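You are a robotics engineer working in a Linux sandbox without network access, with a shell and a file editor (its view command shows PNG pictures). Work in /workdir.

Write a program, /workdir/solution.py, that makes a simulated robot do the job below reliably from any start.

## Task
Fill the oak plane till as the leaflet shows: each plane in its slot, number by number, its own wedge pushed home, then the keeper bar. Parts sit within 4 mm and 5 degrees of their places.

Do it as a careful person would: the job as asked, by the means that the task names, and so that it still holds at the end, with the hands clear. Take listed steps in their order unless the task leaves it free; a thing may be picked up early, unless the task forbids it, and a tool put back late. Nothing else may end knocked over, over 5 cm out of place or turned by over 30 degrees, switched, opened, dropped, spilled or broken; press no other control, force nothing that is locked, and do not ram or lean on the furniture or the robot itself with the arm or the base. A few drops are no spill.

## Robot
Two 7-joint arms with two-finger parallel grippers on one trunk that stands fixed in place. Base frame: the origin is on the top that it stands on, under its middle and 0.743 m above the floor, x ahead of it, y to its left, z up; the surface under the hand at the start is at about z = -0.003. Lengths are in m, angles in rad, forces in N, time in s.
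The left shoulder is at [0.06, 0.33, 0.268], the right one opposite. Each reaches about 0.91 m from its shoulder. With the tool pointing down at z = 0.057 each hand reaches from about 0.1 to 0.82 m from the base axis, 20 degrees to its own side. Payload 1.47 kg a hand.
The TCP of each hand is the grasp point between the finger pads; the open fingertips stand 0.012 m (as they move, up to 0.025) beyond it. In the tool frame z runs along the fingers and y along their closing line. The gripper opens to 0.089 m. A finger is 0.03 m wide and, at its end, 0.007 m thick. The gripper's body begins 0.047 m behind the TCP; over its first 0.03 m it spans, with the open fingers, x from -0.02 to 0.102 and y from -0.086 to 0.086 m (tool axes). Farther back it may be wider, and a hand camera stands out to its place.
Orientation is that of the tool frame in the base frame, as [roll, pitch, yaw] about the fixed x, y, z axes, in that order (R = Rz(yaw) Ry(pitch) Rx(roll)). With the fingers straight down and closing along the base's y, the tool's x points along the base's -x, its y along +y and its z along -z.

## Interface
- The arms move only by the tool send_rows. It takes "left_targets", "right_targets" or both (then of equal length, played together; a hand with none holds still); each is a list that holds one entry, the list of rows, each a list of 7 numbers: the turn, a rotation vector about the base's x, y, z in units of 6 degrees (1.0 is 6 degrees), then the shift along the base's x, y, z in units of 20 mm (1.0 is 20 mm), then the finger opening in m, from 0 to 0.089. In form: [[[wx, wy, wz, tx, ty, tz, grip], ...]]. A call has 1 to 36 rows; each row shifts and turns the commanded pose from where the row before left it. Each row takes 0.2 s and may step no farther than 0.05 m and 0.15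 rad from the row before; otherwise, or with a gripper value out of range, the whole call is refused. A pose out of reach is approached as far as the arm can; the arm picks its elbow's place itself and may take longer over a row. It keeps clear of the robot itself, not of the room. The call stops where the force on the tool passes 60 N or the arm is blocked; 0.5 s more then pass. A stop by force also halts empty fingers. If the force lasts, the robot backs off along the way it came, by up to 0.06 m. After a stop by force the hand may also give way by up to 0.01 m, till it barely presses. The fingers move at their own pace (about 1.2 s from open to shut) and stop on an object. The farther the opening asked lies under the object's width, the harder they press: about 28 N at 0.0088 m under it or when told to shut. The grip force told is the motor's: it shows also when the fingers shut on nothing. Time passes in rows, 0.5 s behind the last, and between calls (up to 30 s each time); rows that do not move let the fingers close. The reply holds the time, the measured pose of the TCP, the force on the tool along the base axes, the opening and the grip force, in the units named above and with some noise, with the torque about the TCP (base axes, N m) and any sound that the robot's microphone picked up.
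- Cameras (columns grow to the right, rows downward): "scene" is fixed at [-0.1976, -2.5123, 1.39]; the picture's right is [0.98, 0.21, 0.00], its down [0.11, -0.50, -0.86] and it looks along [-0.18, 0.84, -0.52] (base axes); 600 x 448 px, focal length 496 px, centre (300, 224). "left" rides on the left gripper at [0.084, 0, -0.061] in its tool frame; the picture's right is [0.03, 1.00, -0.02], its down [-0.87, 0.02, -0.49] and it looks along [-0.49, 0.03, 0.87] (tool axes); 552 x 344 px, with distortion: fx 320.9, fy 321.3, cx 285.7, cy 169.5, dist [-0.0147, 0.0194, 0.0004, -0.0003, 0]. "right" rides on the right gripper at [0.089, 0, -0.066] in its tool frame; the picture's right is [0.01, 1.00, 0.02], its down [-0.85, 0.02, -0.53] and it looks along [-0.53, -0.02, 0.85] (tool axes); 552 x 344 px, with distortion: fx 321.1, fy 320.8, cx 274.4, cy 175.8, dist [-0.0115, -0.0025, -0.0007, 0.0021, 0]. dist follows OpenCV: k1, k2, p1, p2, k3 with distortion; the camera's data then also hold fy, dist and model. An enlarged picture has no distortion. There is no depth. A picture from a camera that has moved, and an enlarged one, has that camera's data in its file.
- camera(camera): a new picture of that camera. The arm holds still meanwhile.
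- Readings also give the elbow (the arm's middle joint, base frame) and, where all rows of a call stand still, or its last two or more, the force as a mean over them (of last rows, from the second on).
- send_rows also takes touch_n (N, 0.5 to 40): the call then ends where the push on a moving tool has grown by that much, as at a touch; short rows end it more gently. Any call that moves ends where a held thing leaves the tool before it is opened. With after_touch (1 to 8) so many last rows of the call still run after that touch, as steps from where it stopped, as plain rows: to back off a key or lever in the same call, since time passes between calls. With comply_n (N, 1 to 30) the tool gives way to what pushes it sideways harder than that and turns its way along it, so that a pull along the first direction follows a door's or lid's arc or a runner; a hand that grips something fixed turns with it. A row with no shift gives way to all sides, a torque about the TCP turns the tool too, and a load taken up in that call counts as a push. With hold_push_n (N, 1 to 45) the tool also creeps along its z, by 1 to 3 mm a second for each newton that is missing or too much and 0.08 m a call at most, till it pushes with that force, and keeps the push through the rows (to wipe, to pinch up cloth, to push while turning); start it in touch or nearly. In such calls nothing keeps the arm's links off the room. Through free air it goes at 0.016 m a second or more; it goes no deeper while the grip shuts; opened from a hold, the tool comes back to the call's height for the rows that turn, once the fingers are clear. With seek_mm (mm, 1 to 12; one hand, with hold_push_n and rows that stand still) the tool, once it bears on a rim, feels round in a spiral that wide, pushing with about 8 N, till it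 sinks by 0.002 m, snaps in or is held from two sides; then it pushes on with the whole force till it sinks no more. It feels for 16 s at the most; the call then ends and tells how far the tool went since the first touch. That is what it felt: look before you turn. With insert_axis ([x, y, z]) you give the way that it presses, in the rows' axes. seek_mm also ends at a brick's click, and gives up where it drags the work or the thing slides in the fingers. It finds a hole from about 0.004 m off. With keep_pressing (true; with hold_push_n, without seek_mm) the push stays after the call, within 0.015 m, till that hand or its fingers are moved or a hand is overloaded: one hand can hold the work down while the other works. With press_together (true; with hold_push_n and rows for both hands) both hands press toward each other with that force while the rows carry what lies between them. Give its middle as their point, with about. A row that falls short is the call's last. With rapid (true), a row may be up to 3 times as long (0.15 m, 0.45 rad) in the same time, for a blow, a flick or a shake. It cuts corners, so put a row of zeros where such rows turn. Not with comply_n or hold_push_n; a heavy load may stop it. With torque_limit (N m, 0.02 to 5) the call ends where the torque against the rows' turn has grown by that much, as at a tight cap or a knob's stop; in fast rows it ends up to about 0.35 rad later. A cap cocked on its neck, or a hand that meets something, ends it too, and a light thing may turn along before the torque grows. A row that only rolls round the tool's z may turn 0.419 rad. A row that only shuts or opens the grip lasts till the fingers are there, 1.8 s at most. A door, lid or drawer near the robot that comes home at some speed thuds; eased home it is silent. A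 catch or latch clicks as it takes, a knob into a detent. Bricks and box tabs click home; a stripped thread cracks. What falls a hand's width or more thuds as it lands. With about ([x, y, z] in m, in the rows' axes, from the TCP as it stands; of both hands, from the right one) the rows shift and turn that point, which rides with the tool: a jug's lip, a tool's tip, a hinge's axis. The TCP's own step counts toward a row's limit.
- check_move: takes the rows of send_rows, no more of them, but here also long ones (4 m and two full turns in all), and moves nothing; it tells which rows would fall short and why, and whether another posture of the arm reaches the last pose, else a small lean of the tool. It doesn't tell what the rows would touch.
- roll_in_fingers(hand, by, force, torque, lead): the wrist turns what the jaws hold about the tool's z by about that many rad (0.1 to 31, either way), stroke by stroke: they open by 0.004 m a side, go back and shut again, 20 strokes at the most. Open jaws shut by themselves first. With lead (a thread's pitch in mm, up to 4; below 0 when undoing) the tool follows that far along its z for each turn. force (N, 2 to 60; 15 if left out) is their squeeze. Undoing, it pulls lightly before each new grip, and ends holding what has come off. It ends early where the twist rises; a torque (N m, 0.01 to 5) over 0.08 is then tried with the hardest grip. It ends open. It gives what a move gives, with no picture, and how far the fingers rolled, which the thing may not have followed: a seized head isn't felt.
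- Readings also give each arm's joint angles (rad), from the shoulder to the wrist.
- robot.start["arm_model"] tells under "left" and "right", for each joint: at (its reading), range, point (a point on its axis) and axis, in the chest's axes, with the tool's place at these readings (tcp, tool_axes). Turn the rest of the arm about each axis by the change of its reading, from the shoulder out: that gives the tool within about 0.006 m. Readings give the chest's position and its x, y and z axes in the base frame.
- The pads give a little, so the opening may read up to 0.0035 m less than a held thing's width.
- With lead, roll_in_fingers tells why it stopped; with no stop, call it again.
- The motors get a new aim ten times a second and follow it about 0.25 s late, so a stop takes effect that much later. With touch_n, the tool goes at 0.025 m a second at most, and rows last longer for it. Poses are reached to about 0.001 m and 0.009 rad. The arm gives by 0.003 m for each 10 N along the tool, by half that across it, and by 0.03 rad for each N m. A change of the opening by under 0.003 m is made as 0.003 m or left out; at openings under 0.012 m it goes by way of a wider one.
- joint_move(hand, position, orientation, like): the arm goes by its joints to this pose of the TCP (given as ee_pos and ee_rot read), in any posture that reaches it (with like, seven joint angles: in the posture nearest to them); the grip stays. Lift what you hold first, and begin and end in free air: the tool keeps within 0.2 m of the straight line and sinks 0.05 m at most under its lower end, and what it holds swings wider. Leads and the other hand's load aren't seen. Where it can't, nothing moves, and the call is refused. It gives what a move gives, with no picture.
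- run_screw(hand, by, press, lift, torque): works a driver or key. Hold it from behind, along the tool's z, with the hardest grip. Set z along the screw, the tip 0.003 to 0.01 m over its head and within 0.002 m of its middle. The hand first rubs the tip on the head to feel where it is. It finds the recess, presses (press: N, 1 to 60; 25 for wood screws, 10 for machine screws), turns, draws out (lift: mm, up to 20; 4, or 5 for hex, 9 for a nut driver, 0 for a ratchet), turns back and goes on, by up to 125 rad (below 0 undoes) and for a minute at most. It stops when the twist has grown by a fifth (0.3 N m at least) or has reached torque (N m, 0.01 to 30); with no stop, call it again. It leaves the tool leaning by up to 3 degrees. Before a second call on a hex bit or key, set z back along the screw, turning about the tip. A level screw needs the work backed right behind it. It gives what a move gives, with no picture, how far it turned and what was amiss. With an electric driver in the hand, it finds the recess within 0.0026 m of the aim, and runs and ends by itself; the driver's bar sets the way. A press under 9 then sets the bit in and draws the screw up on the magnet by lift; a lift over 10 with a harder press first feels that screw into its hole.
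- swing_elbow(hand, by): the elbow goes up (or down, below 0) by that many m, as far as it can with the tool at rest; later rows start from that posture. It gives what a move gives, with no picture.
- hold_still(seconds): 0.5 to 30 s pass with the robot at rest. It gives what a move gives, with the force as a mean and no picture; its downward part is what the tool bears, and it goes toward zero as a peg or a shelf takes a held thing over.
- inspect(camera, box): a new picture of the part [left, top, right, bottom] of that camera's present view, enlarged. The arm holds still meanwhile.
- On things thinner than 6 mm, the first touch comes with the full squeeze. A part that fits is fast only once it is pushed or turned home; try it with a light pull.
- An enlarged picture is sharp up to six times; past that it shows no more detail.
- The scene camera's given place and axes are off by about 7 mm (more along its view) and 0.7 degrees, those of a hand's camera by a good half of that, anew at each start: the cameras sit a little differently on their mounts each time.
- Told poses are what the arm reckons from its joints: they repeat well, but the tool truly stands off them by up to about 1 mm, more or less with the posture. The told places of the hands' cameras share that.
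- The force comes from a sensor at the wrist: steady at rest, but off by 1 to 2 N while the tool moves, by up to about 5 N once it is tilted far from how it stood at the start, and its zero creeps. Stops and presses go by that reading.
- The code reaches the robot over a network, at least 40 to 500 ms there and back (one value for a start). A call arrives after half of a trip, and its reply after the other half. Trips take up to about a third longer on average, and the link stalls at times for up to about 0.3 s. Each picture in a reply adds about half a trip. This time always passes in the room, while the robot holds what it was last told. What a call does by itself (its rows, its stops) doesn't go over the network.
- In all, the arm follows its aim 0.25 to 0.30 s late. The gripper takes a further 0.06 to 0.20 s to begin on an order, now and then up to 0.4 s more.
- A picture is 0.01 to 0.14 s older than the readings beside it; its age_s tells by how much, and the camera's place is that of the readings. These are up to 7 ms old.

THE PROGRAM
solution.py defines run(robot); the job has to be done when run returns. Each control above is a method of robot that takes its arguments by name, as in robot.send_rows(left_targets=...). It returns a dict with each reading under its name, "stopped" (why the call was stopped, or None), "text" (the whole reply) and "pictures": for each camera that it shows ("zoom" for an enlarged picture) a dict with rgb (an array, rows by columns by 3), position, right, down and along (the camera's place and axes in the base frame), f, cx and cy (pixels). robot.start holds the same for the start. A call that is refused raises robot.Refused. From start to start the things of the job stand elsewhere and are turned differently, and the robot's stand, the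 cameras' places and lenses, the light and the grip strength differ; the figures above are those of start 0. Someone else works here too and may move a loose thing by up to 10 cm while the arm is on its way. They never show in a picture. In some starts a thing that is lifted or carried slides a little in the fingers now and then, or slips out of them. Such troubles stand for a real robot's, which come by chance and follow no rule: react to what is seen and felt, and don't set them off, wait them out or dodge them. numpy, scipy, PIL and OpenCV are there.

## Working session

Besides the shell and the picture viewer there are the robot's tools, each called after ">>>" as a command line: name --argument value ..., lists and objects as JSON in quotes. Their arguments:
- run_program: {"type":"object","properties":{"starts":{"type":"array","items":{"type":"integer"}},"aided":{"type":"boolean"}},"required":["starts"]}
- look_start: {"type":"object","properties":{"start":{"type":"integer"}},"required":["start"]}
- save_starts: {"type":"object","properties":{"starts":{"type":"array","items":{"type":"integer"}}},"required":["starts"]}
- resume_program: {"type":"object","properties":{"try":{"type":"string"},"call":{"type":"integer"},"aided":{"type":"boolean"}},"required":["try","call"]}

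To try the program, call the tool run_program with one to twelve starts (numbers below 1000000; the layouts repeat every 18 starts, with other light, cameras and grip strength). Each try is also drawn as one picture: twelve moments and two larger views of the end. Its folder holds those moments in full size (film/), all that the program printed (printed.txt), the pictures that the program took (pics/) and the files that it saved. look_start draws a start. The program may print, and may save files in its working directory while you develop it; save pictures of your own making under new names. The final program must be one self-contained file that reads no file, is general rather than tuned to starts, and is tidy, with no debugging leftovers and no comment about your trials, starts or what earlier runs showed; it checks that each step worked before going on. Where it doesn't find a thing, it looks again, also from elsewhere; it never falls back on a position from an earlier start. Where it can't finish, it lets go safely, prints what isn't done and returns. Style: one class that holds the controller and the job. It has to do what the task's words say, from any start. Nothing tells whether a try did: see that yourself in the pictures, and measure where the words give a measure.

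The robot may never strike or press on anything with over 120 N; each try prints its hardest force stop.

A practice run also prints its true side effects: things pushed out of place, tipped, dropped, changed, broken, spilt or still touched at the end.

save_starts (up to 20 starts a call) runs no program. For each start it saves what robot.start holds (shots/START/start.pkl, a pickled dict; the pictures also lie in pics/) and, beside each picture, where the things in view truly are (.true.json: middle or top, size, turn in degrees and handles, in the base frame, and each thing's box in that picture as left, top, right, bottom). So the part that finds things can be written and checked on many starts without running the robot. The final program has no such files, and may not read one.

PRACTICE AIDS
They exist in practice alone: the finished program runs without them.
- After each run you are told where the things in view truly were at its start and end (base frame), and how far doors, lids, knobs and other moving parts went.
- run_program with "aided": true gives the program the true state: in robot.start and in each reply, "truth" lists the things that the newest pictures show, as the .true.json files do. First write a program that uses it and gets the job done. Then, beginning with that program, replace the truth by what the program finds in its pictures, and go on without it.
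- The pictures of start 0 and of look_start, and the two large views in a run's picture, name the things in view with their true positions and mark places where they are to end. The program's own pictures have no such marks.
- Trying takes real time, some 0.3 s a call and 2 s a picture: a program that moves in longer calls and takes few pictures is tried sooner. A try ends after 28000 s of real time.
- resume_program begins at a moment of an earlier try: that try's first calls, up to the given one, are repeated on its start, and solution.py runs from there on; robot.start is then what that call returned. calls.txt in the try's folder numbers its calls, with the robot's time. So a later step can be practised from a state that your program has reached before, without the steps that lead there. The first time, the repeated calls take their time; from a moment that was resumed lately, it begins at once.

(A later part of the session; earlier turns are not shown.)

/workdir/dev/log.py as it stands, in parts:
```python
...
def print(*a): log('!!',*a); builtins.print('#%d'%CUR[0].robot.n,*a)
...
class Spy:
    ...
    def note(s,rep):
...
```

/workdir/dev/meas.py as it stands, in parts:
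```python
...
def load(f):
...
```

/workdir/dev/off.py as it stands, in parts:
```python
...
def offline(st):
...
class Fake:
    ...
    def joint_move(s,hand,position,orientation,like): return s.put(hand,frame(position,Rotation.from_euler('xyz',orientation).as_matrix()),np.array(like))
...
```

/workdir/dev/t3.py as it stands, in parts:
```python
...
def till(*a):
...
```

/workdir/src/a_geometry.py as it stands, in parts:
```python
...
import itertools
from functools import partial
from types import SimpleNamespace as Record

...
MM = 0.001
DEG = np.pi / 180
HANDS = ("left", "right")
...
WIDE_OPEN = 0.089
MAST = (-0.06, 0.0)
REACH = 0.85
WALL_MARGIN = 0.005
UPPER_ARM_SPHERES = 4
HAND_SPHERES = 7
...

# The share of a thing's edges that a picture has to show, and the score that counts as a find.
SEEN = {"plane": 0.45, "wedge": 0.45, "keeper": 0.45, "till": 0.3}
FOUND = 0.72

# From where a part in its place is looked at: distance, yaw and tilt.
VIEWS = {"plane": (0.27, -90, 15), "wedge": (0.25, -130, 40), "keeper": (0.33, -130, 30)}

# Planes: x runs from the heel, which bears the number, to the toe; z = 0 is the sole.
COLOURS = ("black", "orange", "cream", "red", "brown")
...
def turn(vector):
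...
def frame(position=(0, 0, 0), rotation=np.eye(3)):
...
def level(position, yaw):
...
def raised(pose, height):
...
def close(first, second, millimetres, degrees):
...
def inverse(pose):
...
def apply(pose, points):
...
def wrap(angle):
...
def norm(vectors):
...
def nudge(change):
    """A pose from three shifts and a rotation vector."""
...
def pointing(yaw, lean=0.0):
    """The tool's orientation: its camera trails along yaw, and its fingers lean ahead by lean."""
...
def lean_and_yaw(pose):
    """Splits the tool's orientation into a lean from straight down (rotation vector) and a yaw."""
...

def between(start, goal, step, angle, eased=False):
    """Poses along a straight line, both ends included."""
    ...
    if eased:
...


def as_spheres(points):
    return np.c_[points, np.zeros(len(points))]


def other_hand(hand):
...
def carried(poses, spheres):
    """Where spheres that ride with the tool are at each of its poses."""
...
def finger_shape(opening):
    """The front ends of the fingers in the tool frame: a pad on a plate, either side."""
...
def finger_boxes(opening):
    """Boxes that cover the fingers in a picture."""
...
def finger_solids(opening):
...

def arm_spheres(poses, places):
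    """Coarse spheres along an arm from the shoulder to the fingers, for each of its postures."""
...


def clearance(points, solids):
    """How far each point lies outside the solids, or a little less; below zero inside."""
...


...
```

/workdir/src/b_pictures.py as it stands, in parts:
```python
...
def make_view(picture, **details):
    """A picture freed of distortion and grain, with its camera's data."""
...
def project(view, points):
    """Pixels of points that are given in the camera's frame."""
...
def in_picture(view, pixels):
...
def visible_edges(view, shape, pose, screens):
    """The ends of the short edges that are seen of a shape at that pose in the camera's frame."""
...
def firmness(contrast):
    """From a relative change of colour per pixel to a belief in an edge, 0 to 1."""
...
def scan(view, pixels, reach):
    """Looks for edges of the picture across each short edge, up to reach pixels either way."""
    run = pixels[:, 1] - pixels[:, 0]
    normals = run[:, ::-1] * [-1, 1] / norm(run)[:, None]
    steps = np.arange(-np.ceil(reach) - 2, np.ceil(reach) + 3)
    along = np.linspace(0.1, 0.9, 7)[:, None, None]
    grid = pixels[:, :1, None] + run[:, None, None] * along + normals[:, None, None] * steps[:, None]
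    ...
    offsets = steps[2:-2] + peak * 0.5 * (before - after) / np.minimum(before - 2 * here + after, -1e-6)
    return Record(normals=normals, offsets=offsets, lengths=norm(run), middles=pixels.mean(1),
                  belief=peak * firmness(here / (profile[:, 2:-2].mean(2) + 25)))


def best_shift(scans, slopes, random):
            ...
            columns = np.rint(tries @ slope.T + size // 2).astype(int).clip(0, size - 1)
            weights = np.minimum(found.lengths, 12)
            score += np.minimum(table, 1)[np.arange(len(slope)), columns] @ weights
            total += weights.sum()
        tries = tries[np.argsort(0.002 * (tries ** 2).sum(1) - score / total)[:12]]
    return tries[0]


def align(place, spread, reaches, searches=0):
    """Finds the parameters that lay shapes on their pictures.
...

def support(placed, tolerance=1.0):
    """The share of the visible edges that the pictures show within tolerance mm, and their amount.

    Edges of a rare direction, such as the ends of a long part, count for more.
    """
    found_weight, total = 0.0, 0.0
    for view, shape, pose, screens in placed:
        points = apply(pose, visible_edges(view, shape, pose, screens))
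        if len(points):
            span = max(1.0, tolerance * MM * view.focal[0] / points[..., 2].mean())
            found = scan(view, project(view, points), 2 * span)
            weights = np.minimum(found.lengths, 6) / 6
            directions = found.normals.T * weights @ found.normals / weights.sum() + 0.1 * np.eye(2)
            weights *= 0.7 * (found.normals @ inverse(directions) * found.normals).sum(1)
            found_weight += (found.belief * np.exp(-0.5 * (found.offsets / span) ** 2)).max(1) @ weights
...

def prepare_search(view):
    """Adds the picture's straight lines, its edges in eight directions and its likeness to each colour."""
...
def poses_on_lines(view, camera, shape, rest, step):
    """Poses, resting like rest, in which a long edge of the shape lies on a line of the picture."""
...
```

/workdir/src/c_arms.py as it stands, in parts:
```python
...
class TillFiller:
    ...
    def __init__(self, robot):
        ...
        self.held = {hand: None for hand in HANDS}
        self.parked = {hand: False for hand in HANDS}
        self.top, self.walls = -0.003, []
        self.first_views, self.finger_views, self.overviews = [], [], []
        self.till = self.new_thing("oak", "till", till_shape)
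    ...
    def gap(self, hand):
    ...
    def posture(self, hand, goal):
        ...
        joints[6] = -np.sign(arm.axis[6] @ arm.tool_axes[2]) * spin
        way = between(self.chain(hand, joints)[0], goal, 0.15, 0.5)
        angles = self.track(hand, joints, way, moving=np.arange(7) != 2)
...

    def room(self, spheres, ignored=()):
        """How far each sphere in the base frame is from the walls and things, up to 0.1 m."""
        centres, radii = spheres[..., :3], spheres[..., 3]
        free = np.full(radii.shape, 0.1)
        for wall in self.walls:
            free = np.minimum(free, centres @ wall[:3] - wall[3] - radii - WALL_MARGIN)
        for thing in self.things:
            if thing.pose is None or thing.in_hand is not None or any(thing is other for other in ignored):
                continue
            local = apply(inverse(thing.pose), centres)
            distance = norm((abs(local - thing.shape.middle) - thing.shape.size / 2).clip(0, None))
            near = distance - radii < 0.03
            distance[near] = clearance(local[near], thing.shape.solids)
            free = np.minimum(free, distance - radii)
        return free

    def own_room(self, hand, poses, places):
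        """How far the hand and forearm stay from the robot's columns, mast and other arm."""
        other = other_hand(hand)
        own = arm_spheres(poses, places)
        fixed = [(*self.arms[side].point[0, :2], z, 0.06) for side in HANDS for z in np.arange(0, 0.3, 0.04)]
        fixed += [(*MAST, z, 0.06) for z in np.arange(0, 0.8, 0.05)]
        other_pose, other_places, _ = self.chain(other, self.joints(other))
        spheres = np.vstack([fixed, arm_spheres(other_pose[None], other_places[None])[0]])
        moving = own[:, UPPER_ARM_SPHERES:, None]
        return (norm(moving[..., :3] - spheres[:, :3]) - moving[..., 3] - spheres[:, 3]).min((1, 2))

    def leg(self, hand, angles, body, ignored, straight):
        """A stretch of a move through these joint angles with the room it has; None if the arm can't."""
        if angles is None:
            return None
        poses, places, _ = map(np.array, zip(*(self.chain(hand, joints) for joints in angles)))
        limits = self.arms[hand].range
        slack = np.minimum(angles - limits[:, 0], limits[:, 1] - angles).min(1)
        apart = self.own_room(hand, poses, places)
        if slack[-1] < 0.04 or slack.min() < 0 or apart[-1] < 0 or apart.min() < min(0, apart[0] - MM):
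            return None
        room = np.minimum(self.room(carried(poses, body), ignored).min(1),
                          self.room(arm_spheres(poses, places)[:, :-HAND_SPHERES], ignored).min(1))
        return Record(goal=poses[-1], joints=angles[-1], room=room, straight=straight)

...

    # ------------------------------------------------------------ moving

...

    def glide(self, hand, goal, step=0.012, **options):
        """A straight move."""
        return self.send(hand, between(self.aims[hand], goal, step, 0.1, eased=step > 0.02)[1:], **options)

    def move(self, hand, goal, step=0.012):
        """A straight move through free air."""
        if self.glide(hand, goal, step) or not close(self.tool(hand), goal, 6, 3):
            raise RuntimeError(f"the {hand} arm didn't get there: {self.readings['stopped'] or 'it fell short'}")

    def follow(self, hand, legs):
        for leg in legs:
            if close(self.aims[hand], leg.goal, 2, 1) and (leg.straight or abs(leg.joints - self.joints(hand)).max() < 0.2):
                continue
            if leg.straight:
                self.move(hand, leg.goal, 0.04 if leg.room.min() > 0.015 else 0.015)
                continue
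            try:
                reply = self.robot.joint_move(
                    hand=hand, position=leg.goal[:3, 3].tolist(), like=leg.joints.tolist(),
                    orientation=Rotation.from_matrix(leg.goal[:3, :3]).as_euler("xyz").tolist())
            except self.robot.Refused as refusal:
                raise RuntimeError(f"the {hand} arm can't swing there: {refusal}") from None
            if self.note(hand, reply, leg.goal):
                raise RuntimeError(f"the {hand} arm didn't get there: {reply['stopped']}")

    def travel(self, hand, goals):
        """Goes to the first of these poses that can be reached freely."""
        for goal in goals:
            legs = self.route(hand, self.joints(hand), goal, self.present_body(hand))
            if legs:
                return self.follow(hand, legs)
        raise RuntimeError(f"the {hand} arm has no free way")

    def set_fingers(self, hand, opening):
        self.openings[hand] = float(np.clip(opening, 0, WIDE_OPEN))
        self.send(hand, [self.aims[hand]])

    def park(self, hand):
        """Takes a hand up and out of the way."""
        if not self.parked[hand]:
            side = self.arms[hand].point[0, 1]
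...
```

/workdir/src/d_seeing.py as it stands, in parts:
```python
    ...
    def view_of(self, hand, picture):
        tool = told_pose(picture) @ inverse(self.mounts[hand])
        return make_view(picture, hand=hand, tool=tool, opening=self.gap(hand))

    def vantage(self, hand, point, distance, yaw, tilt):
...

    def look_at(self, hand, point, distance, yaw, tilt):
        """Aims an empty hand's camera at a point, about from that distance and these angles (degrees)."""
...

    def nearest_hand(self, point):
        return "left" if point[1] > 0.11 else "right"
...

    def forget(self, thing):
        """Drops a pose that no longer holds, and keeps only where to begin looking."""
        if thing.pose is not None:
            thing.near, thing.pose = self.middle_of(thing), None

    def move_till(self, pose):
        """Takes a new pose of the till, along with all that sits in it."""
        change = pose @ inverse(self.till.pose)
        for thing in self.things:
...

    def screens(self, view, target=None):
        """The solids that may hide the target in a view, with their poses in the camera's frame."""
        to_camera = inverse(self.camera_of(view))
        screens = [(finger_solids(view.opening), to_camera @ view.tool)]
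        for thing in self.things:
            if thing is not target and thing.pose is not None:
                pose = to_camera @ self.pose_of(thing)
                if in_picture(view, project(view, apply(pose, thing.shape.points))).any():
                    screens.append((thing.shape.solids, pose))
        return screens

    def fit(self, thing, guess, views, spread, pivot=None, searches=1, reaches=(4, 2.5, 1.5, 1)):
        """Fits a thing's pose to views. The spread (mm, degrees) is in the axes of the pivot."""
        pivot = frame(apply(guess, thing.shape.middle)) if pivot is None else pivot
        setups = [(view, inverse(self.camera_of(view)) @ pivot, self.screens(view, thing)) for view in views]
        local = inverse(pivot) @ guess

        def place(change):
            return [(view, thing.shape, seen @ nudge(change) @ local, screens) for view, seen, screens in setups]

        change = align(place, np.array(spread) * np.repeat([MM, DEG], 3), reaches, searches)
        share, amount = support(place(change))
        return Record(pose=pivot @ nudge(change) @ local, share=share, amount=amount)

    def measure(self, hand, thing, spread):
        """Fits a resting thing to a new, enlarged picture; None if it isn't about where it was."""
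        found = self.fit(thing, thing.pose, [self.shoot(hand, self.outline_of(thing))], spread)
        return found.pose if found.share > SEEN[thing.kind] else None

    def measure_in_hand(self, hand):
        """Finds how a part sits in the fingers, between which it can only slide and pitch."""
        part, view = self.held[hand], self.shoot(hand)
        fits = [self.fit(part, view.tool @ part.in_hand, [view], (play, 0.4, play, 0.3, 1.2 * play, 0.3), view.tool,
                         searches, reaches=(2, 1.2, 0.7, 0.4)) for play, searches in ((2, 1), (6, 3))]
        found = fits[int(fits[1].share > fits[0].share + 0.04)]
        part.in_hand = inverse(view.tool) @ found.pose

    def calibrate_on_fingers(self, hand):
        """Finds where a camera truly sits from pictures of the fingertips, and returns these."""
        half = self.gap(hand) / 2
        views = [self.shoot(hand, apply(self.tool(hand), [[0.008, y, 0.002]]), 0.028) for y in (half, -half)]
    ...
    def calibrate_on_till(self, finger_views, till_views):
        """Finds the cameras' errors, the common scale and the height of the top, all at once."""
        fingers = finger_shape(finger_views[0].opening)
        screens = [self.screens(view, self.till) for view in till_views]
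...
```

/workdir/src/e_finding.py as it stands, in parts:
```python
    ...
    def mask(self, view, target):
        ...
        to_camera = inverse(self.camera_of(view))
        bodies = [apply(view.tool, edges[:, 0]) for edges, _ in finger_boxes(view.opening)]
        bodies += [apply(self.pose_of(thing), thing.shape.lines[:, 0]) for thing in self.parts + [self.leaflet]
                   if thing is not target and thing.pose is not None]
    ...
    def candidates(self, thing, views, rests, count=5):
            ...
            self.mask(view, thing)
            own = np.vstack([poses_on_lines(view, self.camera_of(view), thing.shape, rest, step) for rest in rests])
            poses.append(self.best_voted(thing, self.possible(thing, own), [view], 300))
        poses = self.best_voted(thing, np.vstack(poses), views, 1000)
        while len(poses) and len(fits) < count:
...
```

```bash
cd /workdir && python3 - <<'E'
def sub(p,pairs):
    s=open(p).read()
    for a,b in pairs:
        assert s.count(a)==1,(p,a[:60],s.count(a)); s=s.replace(a,b)
    open(p,'w').write(s)
def cut(p,a,b,new):
    s=open(p).read(); i=s.index(a); j=s.index(b,i) if b else len(s); open(p,'w').write(s[:i]+new+s[j:])
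open('dev/ed.py','w').write('''def sub(p,*pairs):
    p='/workdir/'+p; s=open(p).read()
    for a,b in zip(pairs[::2],pairs[1::2]):
        assert s.count(a)==1,(p,a[:70],s.count(a)); s=s.replace(a,b)
    open(p,'w').write(s)
def cut(p,a,b,new):
    p='/workdir/'+p; s=open(p).read(); assert s.count(a)==1,(a,s.count(a)); i=s.index(a); j=s.index(b,i) if b else len(s); open(p,'w').write(s[:i]+new+s[j:])
A,B,C,D,E,F=('src/%s.py'%n for n in('a_geometry','b_pictures','c_arms','d_seeing','e_finding','f_job'))
''')
E
cd dev && python3 - <<'EOF'
from ed import *
cut(A,'def between(','def as_spheres','''def between(start, goal, step, angle=0.14, long_way=False, bow=0.0, eased=False):
    """Tool poses along a line, ends included; it may bow out along x, and turn the long way round."""
    (lean, yaw), (last_lean, last_yaw) = lean_and_yaw(start), lean_and_yaw(goal)
    shift, tip, spin = (goal - start)[:3, 3], last_lean - lean, wrap(last_yaw - yaw)
    spin -= long_way * 2 * np.pi * np.sign(spin)
    count = max(norm(abs(shift) + [np.pi * abs(bow), 0, 0]) / step, (norm(tip) + abs(spin)) / angle, 0.5)
    shares = np.linspace(0, 1, int(np.ceil(count)) + 1)
    if eased:
        shares = np.r_[0, np.cumsum(np.convolve(np.diff(shares), np.ones(3) / 3))]
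    return np.array([frame(start[:3, 3] + t * shift + [bow * np.sin(np.pi * t), 0, 0],
                           turn(lean + t * tip) @ pointing(yaw + t * spin)) for t in shares])


''')
cut(A,'def arm_spheres(','def clearance','''def arm_spheres(poses, places, radii=(0.055, 0.055, 0.055)):
    """Coarse spheres along an upper arm, forearm, wrist and hand, for each of the arm's postures."""
    links = ((1, 2, UPPER_ARM_SPHERES), (3, 5, 7), (5, 6, 2))
    arm = [np.insert(np.linspace(places[:, a], places[:, b], count, axis=1), 3, radius, axis=2)
           for (a, b, count), radius in zip(links, radii)]
    hand = np.array([(0, 0, -0.24, 0.05), (0, 0, -0.17, 0.045), (0, 0, -0.11, 0.05), (0.085, 0, -0.075, 0.025),
                     (0, 0.04, -0.055, 0.03), (0, -0.04, -0.055, 0.03), (0, 0, -0.01, 0.025)])
    return np.hstack(arm + [carried(poses, hand)])


''')
cut(A,'# The share of a thing','# Planes: x runs','''# The share of a thing's edges that a picture has to show, and the score that counts as a find.
SEEN = {"plane": 0.5, "wedge": 0.5, "keeper": 0.5, "till": 0.4}
FOUND = 0.72

# From where the free hand watches a part go in: distance, yaw from straight across, and tilt.
VIEWS = {"plane": (0.3, 0, 45), "wedge": (0.28, 15, 50), "keeper": (0.36, 35, 45)}

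''')
sub(B,'''    return Record(normals=normals, offsets=offsets, lengths=norm(run), middles=pixels.mean(1),
                  belief=peak * firmness(here / (profile[:, 2:-2].mean(2) + 25)))
''','''    weights = np.minimum(norm(run), 6) / 6
    directions = normals.T * weights @ normals / weights.sum() + 0.1 * np.eye(2)
    return Record(normals=normals, offsets=offsets, lengths=norm(run),
                  weights=weights * 0.7 * (normals @ inverse(directions) * normals).sum(1),
                  belief=peak * firmness(here / (profile[:, 2:-2].mean(2) + 25)))
''','''    """Looks for edges of the picture across each short edge, up to reach pixels either way."""
''','''    """Looks for edges of the picture across each short edge, up to reach pixels either way.

    Edges of a rare direction, such as the ends of a long part, get more weight.
    """
''','''            weights = np.minimum(found.lengths, 12)
            score += np.minimum(table, 1)[np.arange(len(slope)), columns] @ weights
            total += weights.sum()
''','''            score += np.minimum(table, 1)[np.arange(len(slope)), columns] @ found.weights
            total += found.weights.sum()
''')
cut(B,'def support(','def prepare_search','''def support(placed, tolerance=1.0):
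    """The share of the visible edges that the pictures show within tolerance mm, and their amount."""
    found_weight, total = 0.0, 0.0
    for view, shape, pose, screens in placed:
        points = apply(pose, visible_edges(view, shape, pose, screens))
        if len(points):
            span = max(1.0, tolerance * MM * view.focal[0] / points[..., 2].mean())
            found = scan(view, project(view, points), 2 * span)
            found_weight += (found.belief * np.exp(-0.5 * (found.offsets / span) ** 2)).max(1) @ found.weights
            total += found.weights.sum()
    return found_weight / (total + 3), total


''')
sub(C,'''        self.parked = {hand: False for hand in HANDS}
''','''        self.parked = {hand: False for hand in HANDS}
        self.shunned = {hand: [] for hand in HANDS}
''','way = between(self.chain(hand, joints)[0], goal, 0.15, 0.5)','way = between(self.chain(hand, joints)[0], goal, 0.15, angle=0.5)')
cut(C,'    def room(','    # ------------------------------------------------------------ moving','''    def room(self, spheres, ignored=()):
        """How far each sphere in the base frame is from the top, the walls and the things, up to 0.1 m."""
        centres, radii = spheres[..., :3], spheres[..., 3]
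        free = np.minimum(0.1, centres[..., 2] - radii - self.top + 3 * MM)
        for wall in self.walls:
            free = np.minimum(free, centres @ wall[:3] - wall[3] - radii - WALL_MARGIN)
        for thing in self.things:
            if thing.pose is None or any(thing is other for other in ignored):
                continue
            local = apply(inverse(self.pose_of(thing)), centres)
            distance = norm((abs(local - thing.shape.middle) - thing.shape.size / 2).clip(0, None))
            near = distance - radii < 0.03
            distance[near] = clearance(local[near], thing.shape.solids)
            free = np.minimum(free, distance - radii)
        return free

    def own_room(self, hand, poses, places):
        """How far the hand and forearm stay from the robot's columns, mast and other arm."""
        other = other_hand(hand)
        fixed = [(*self.arms[side].point[0, :2], z, 0.085) for side in HANDS for z in np.arange(0, 0.33, 0.04)]
        fixed += [(*MAST, z, 0.06) for z in np.arange(0, 0.8, 0.05)]
        other_pose, other_places, _ = self.chain(other, self.joints(other))
        spheres = np.vstack([fixed, arm_spheres(other_pose[None], other_places[None], (0.125, 0.075, 0.06))[0]])
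        moving = arm_spheres(poses, places)[:, UPPER_ARM_SPHERES:, None]
        return (norm(moving[..., :3] - spheres[:, :3]) - moving[..., 3] - spheres[:, 3]).min((1, 2))

    def leg(self, hand, angles, body, ignored, curve=None):
        """A stretch of a move through these joint angles with the room it has; None if the arm can't."""
        if angles is None:
            return None
        poses, places, _ = map(np.array, zip(*(self.chain(hand, joints) for joints in angles)))
        limits = self.arms[hand].range
        slack = np.minimum(angles - limits[:, 0], limits[:, 1] - angles).min(1)
        apart = self.own_room(hand, poses, places)
        if slack[-1] < 0.04 or slack.min() < 0 or apart.min() < (min(0, apart[0] - MM) if len(apart) > 1 else 0):
            return None
        if any(close(pose, poses[-1], 15, 8) for pose in self.shunned[hand]):
            return None
        ignored = [*ignored, self.held[hand]]
        room = np.minimum(self.room(carried(poses, body), ignored).min(1),
                          self.room(arm_spheres(poses, places)[:, :-HAND_SPHERES], ignored).min(1))
        return Record(goal=poses[-1], joints=angles[-1], room=room, curve=curve)

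    def stance(self, hand, pose, body, ignored=()):
        """The arm holding its tool at a pose, as a leg; None if it can't do so without touching anything."""
        joints = self.posture(hand, pose)
        leg = joints is not None and self.leg(hand, joints[None], body, ignored)
        return leg if leg and leg.room[0] > 0 else None

    def line(self, hand, joints, goal, body, ignored=(), **curve):
        """A leg on which the tool follows a line to the goal."""
        angles = self.track(hand, joints, between(self.chain(hand, joints)[0], goal, 0.015, **curve))
        return self.leg(hand, angles, body, ignored, curve)

    def swing(self, hand, joints, last, body, ignored):
        """A leg on which the joints turn evenly to the last angles."""
        count = int(abs((last - joints) * [4, 4, 3, 4, 2, 2, 1]).max() / 0.15) + 2
        return self.leg(hand, np.linspace(joints, last, count), body, ignored)

    def crossings(self, hand, joints, goal, body, ignored):
        """Ways across to the goal, each a list of legs: by the joints with an empty hand, else level."""
        last = self.posture(hand, goal)
        if last is None:
            return
        if not self.held[hand]:
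            yield [self.swing(hand, joints, last, body, ignored)]
        for bow, long_way in itertools.product((0, -0.07, -0.14, 0.07), (False, True)):
            yield [self.line(hand, joints, goal, body, ignored, bow=bow, long_way=long_way)]
        hub = self.posture(hand, frame([0.33, 0.6 * self.arms[hand].point[0, 1], goal[2, 3]], pointing(np.pi)))
        stops = [joints, np.r_[hub[:6], joints[6]], np.r_[hub[:6], last[6]], last]
        yield [self.swing(hand, a, b, body, ignored) for a, b in zip(stops, stops[1:])]

    def route(self, hand, goal, body, ignored=()):
        """Legs that lead up, across and down to the goal without touching anything, or None."""
        start, there = self.tool(hand), self.stance(hand, goal, body, ignored)
        if not there or there.room[0] < 2 * MM:
            return None
        lowest = min((body[:, :3] @ pose[2, :3] - body[:, 3]).min() for pose in (start, goal))
        height = max(start[2, 3], self.top + 0.1 - lowest if norm((goal - start)[:2, 3]) > 0.05 else 0)
        for height in np.unique(np.minimum(height + np.array([0, 0.025, 0.05, 0.08, 0.12, 0.18]), CEILING)):
            rise = self.line(hand, self.joints(hand), raised(start, height), body, ignored)
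            if not rise or rise.room.min() < min(0.012, rise.room[0] - MM):
                break
            for legs in self.crossings(hand, rise.joints, raised(goal, height), body, ignored):
                if None in legs:
                    continue
                ends = min(legs[0].room[0], legs[-1].room[-1]) - MM
                if ends < 0.02 and height < CEILING:
                    break
                if min(leg.room.min() for leg in legs) >= min(0.02, ends):
                    descent = self.line(hand, legs[-1].joints, goal, body, ignored)
                    if descent and descent.room.min() >= min(0.012, there.room[0] - MM):
                        return [rise, *legs, descent]
        return None

''')
sub(A,'REACH = 0.85\n','REACH = 0.85\nCEILING = 0.3\n')
cut(C,'    def glide(','    def set_fingers','''    def glide(self, hand, goal, step=0.012, **options):
        """A straight move. Tells why it was stopped, if it was."""
        return self.send(hand, between(self.aims[hand], goal, step)[1:], **options)

    def move(self, hand, goal):
        """A straight move through free air."""
        if self.glide(hand, goal) or not close(self.tool(hand), goal, 6, 3):
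            raise RuntimeError(f"the {hand} arm didn't get there: {self.readings['stopped'] or 'it fell short'}")

    def swing_to(self, hand, leg):
        with suppress(self.robot.Refused):
            reply = self.robot.joint_move(
                hand=hand, position=leg.goal[:3, 3].tolist(), like=leg.joints.tolist(),
                orientation=Rotation.from_matrix(leg.goal[:3, :3]).as_euler("xyz").tolist())
            return self.note(hand, reply, leg.goal)
        return None

    def follow(self, hand, legs):
        """Goes along the legs and tells whether the arm got there. A goal that it declines is shunned."""
        for leg in legs:
            if close(self.aims[hand], leg.goal, 2, 1) and abs(leg.joints - self.joints(hand)).max() < 0.2:
                continue
            if leg.curve is None:
                stopped = self.swing_to(hand, leg)
            else:
                step = 0.04 if leg.room.min() > 0.015 else 0.015
                stopped = self.send(hand, between(self.aims[hand], leg.goal, step, eased=True, **leg.curve)[1:])
            if stopped or not close(self.tool(hand), leg.goal, 6, 3):
                self.shunned[hand].append(leg.goal)
                if stopped:
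                    raise RuntimeError(f"the {hand} arm didn't get there: {stopped}")
                return False
        return True

    def travel(self, hand, goals):
        """Goes to the first of these poses that can be reached freely."""
        for goal in goals:
            legs = self.route(hand, goal, self.present_body(hand))
            if legs and self.follow(hand, legs):
                return
        raise RuntimeError(f"the {hand} arm has no free way")

''')
sub(A,'from functools import partial\n','from contextlib import suppress\nfrom functools import partial\n')
cut(D,'    def look_at(','    def nearest_hand','''    def aim_camera(self, hand, point, distance, yaw, tilt):
        """Aims an empty hand's camera at a point, about from that distance and these angles (degrees)."""
        ways = itertools.product((0, 0.06, 0.12), (0, 20, -20, 40, -40, 65, -65, 90, -90, 180), (0, -12, 12, -25, 25))
        ways = sorted(ways, key=lambda way: way[0] / 0.05 + min(abs(way[1]) / 20, 3.5) + abs(way[2]) / 10)
        self.travel(hand, (self.vantage(hand, point, distance + farther, (yaw + aside) * DEG, (tilt + lower) * DEG)
                           for farther, aside, lower in ways))
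        if self.openings[hand] < WIDE_OPEN:
            self.set_fingers(hand, WIDE_OPEN)

    def look_at(self, hand, point, distance, yaw, tilt):
        self.park(other_hand(hand))
        self.aim_camera(hand, point, distance, yaw, tilt)

''')
cut(D,'    def screens(','    def calibrate_on_fingers','''    def screens(self, view, target=None):
        """The solids that may hide the target in a view, with their poses in the camera's frame."""
        to_camera = inverse(self.camera_of(view))
        screens = [(finger_solids(opening), to_camera @ tool) for tool, opening in view.fingers]
        for thing in self.things:
            if thing is not target and thing.pose is not None:
                pose = to_camera @ self.pose_of(thing)
                if in_picture(view, project(view, apply(pose, thing.shape.points))).any():
                    screens.append((thing.shape.solids, pose))
        return screens

    def fit(self, thing, guess, views, spread, pivot=None, searches=1, reaches=(4, 2.5, 1.5, 1)):
        """Fits a thing's pose to views, the till's along with the planes that sit in it.

        The spread (mm, degrees) is in the axes of the pivot.
        """
        pivot = frame(apply(guess, thing.shape.middle)) if pivot is None else pivot
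        members = [(thing, guess)] + [(plane, guess @ inverse(thing.pose) @ plane.pose)
                                      for plane in self.planes if plane.done and thing is self.till]
        setups = [(view, member.shape, inverse(self.camera_of(view)) @ pivot, inverse(pivot) @ pose,
                   self.screens(view, member)) for view in views for member, pose in members]

        def place(change):
            motion = nudge(change)
            return [(view, shape, seen @ motion @ local, screens) for view, shape, seen, local, screens in setups]

        change = align(place, np.array(spread) * np.repeat([MM, DEG], 3), reaches, searches)
        share, amount = support(place(change))
        return Record(pose=pivot @ nudge(change) @ inverse(pivot) @ guess, share=share, amount=amount)

    def measure(self, thing, views, spread):
        """Takes a resting thing's pose anew from views, which have to show it about where it was."""
        found = self.fit(thing, thing.pose, views, spread, thing.pose @ frame(thing.shape.middle))
        if found.share < SEEN[thing.kind]:
            self.forget(thing)
            raise RuntimeError(f"the {thing.name} isn't where it was")
        if thing is self.till:
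            self.move_till(found.pose)
        thing.pose = found.pose

    def register(self, view, thing):
        """Corrects a view's camera so that it shows a thing exactly where that is taken to be."""
        found = self.fit(thing, thing.pose, [view], (0.8, 0.8, 0.5, 0.1, 0.1, 0.2), searches=0, reaches=(2, 1.2, 0.7))
        view.told = thing.pose @ inverse(found.pose) @ view.told

    def measure_in_hand(self, hand, views):
        """Finds how a part sits in the fingers, between which it may slide and pitch."""
        part, tool, best = self.held[hand], self.tool(hand), None
        for play, pitch in ((2, 0), (6, 0), (12, 0), (12, 25), (12, -25)):
            guess = tool @ frame(rotation=turn([0, pitch * DEG, 0])) @ part.in_hand
            found = self.fit(part, guess, views, (play, 0.8, play, 0.3, play, 0.3), tool, 1 + play // 4, (2, 1.2, 0.7))
            if best is None or found.share > best.share + 0.03:
                best = found
            if best.share > SURE and play > 2:
                break
        if best.share < SEEN[part.kind]:
            raise RuntimeError(f"the {part.name} has shifted too far in the fingers")
        part.in_hand = inverse(tool) @ best.pose

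''')
sub(A,'FOUND = 0.72\n','SURE = 0.65\nFOUND = 0.72\n')
sub(D,'''        return make_view(picture, hand=hand, tool=tool, opening=self.gap(hand))
''','''        other = other_hand(hand)
        return make_view(picture, hand=hand, fingers=[(tool, self.gap(hand)), (self.tool(other), self.gap(other))])
''','finger_shape(finger_views[0].opening)','finger_shape(self.gap("left"))')
cut(D,'    def forget(','    def move_till','''    def forget(self, thing):
        """Drops a pose that no longer holds, and keeps only where to begin looking."""
        if thing is self.till or thing.done:
            self.till.near = self.middle_of(self.till)
        elif thing.pose is not None:
            thing.near, thing.pose = self.middle_of(thing), None

''')
sub(E,'''        bodies = [apply(view.tool, edges[:, 0]) for edges, _ in finger_boxes(view.opening)]
''','''        tool, opening = view.fingers[0]
        bodies = [apply(tool, edges[:, 0]) for edges, _ in finger_boxes(opening)]
''','''            own = np.vstack([poses_on_lines(view, self.camera_of(view), thing.shape, rest, step) for rest in rests])
            poses.append(self.best_voted(thing, self.possible(thing, own), [view], 300))
''','''            for rest in rests:
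                own = poses_on_lines(view, self.camera_of(view), thing.shape, rest, step)
                for some in np.array_split(own, len(own) // 15000 + 1):
                    poses.append(self.best_voted(thing, self.possible(thing, some), [view], 100 + 200 // len(rests)))
''')
EOF
cat > /tmp/a.py <<'E'
import sys,re,collections; sys.path.insert(0,'/workdir/dev')
from off import *
for st in (1,):
    D=pickle.load(open(f'/workdir/runs/015_start{st}/col.pkl','rb')); f,_=offline(st); R=collections.defaultdict(list)
    for d in D:
        m=re.search(r'row (\d+): ([^;)]*)',d['text'])
        f.readings=d['readings']; h=d['h']
        k=int(m.group(1)) if m else len(d['poses'])
        q=f.track(h,f.joints(h),d['poses'][:k])
        if q is None: continue
        poses,places,_=map(np.array,zip(*(f.chain(h,j) for j in q)))
        r=f.own_room(h,poses,places)
        R[m.group(2)[:50] if m else 'ok'].append((r[-1],r[:-1].min() if k>1 else 1,poses[-1],places[-1],h))
    for k,v in R.items():
        if 'meet' in k: print(st,k,len(v),'room at stop',np.percentile([x[0] for x in v],[100,97,90,75,50,25,0])*1e3)
E
python3 /tmp/a.py
```

```text
1 the arm would meet the robot's body 71 room at stop [ 16.08  -3.46 -13.77 -19.87 -36.39 -57.32 -95.61]
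1 the arm would meet the other arm 87 room at stop [  18.39   12.91   -0.13   -9.16  -24.19  -48.24 -111.15]
```

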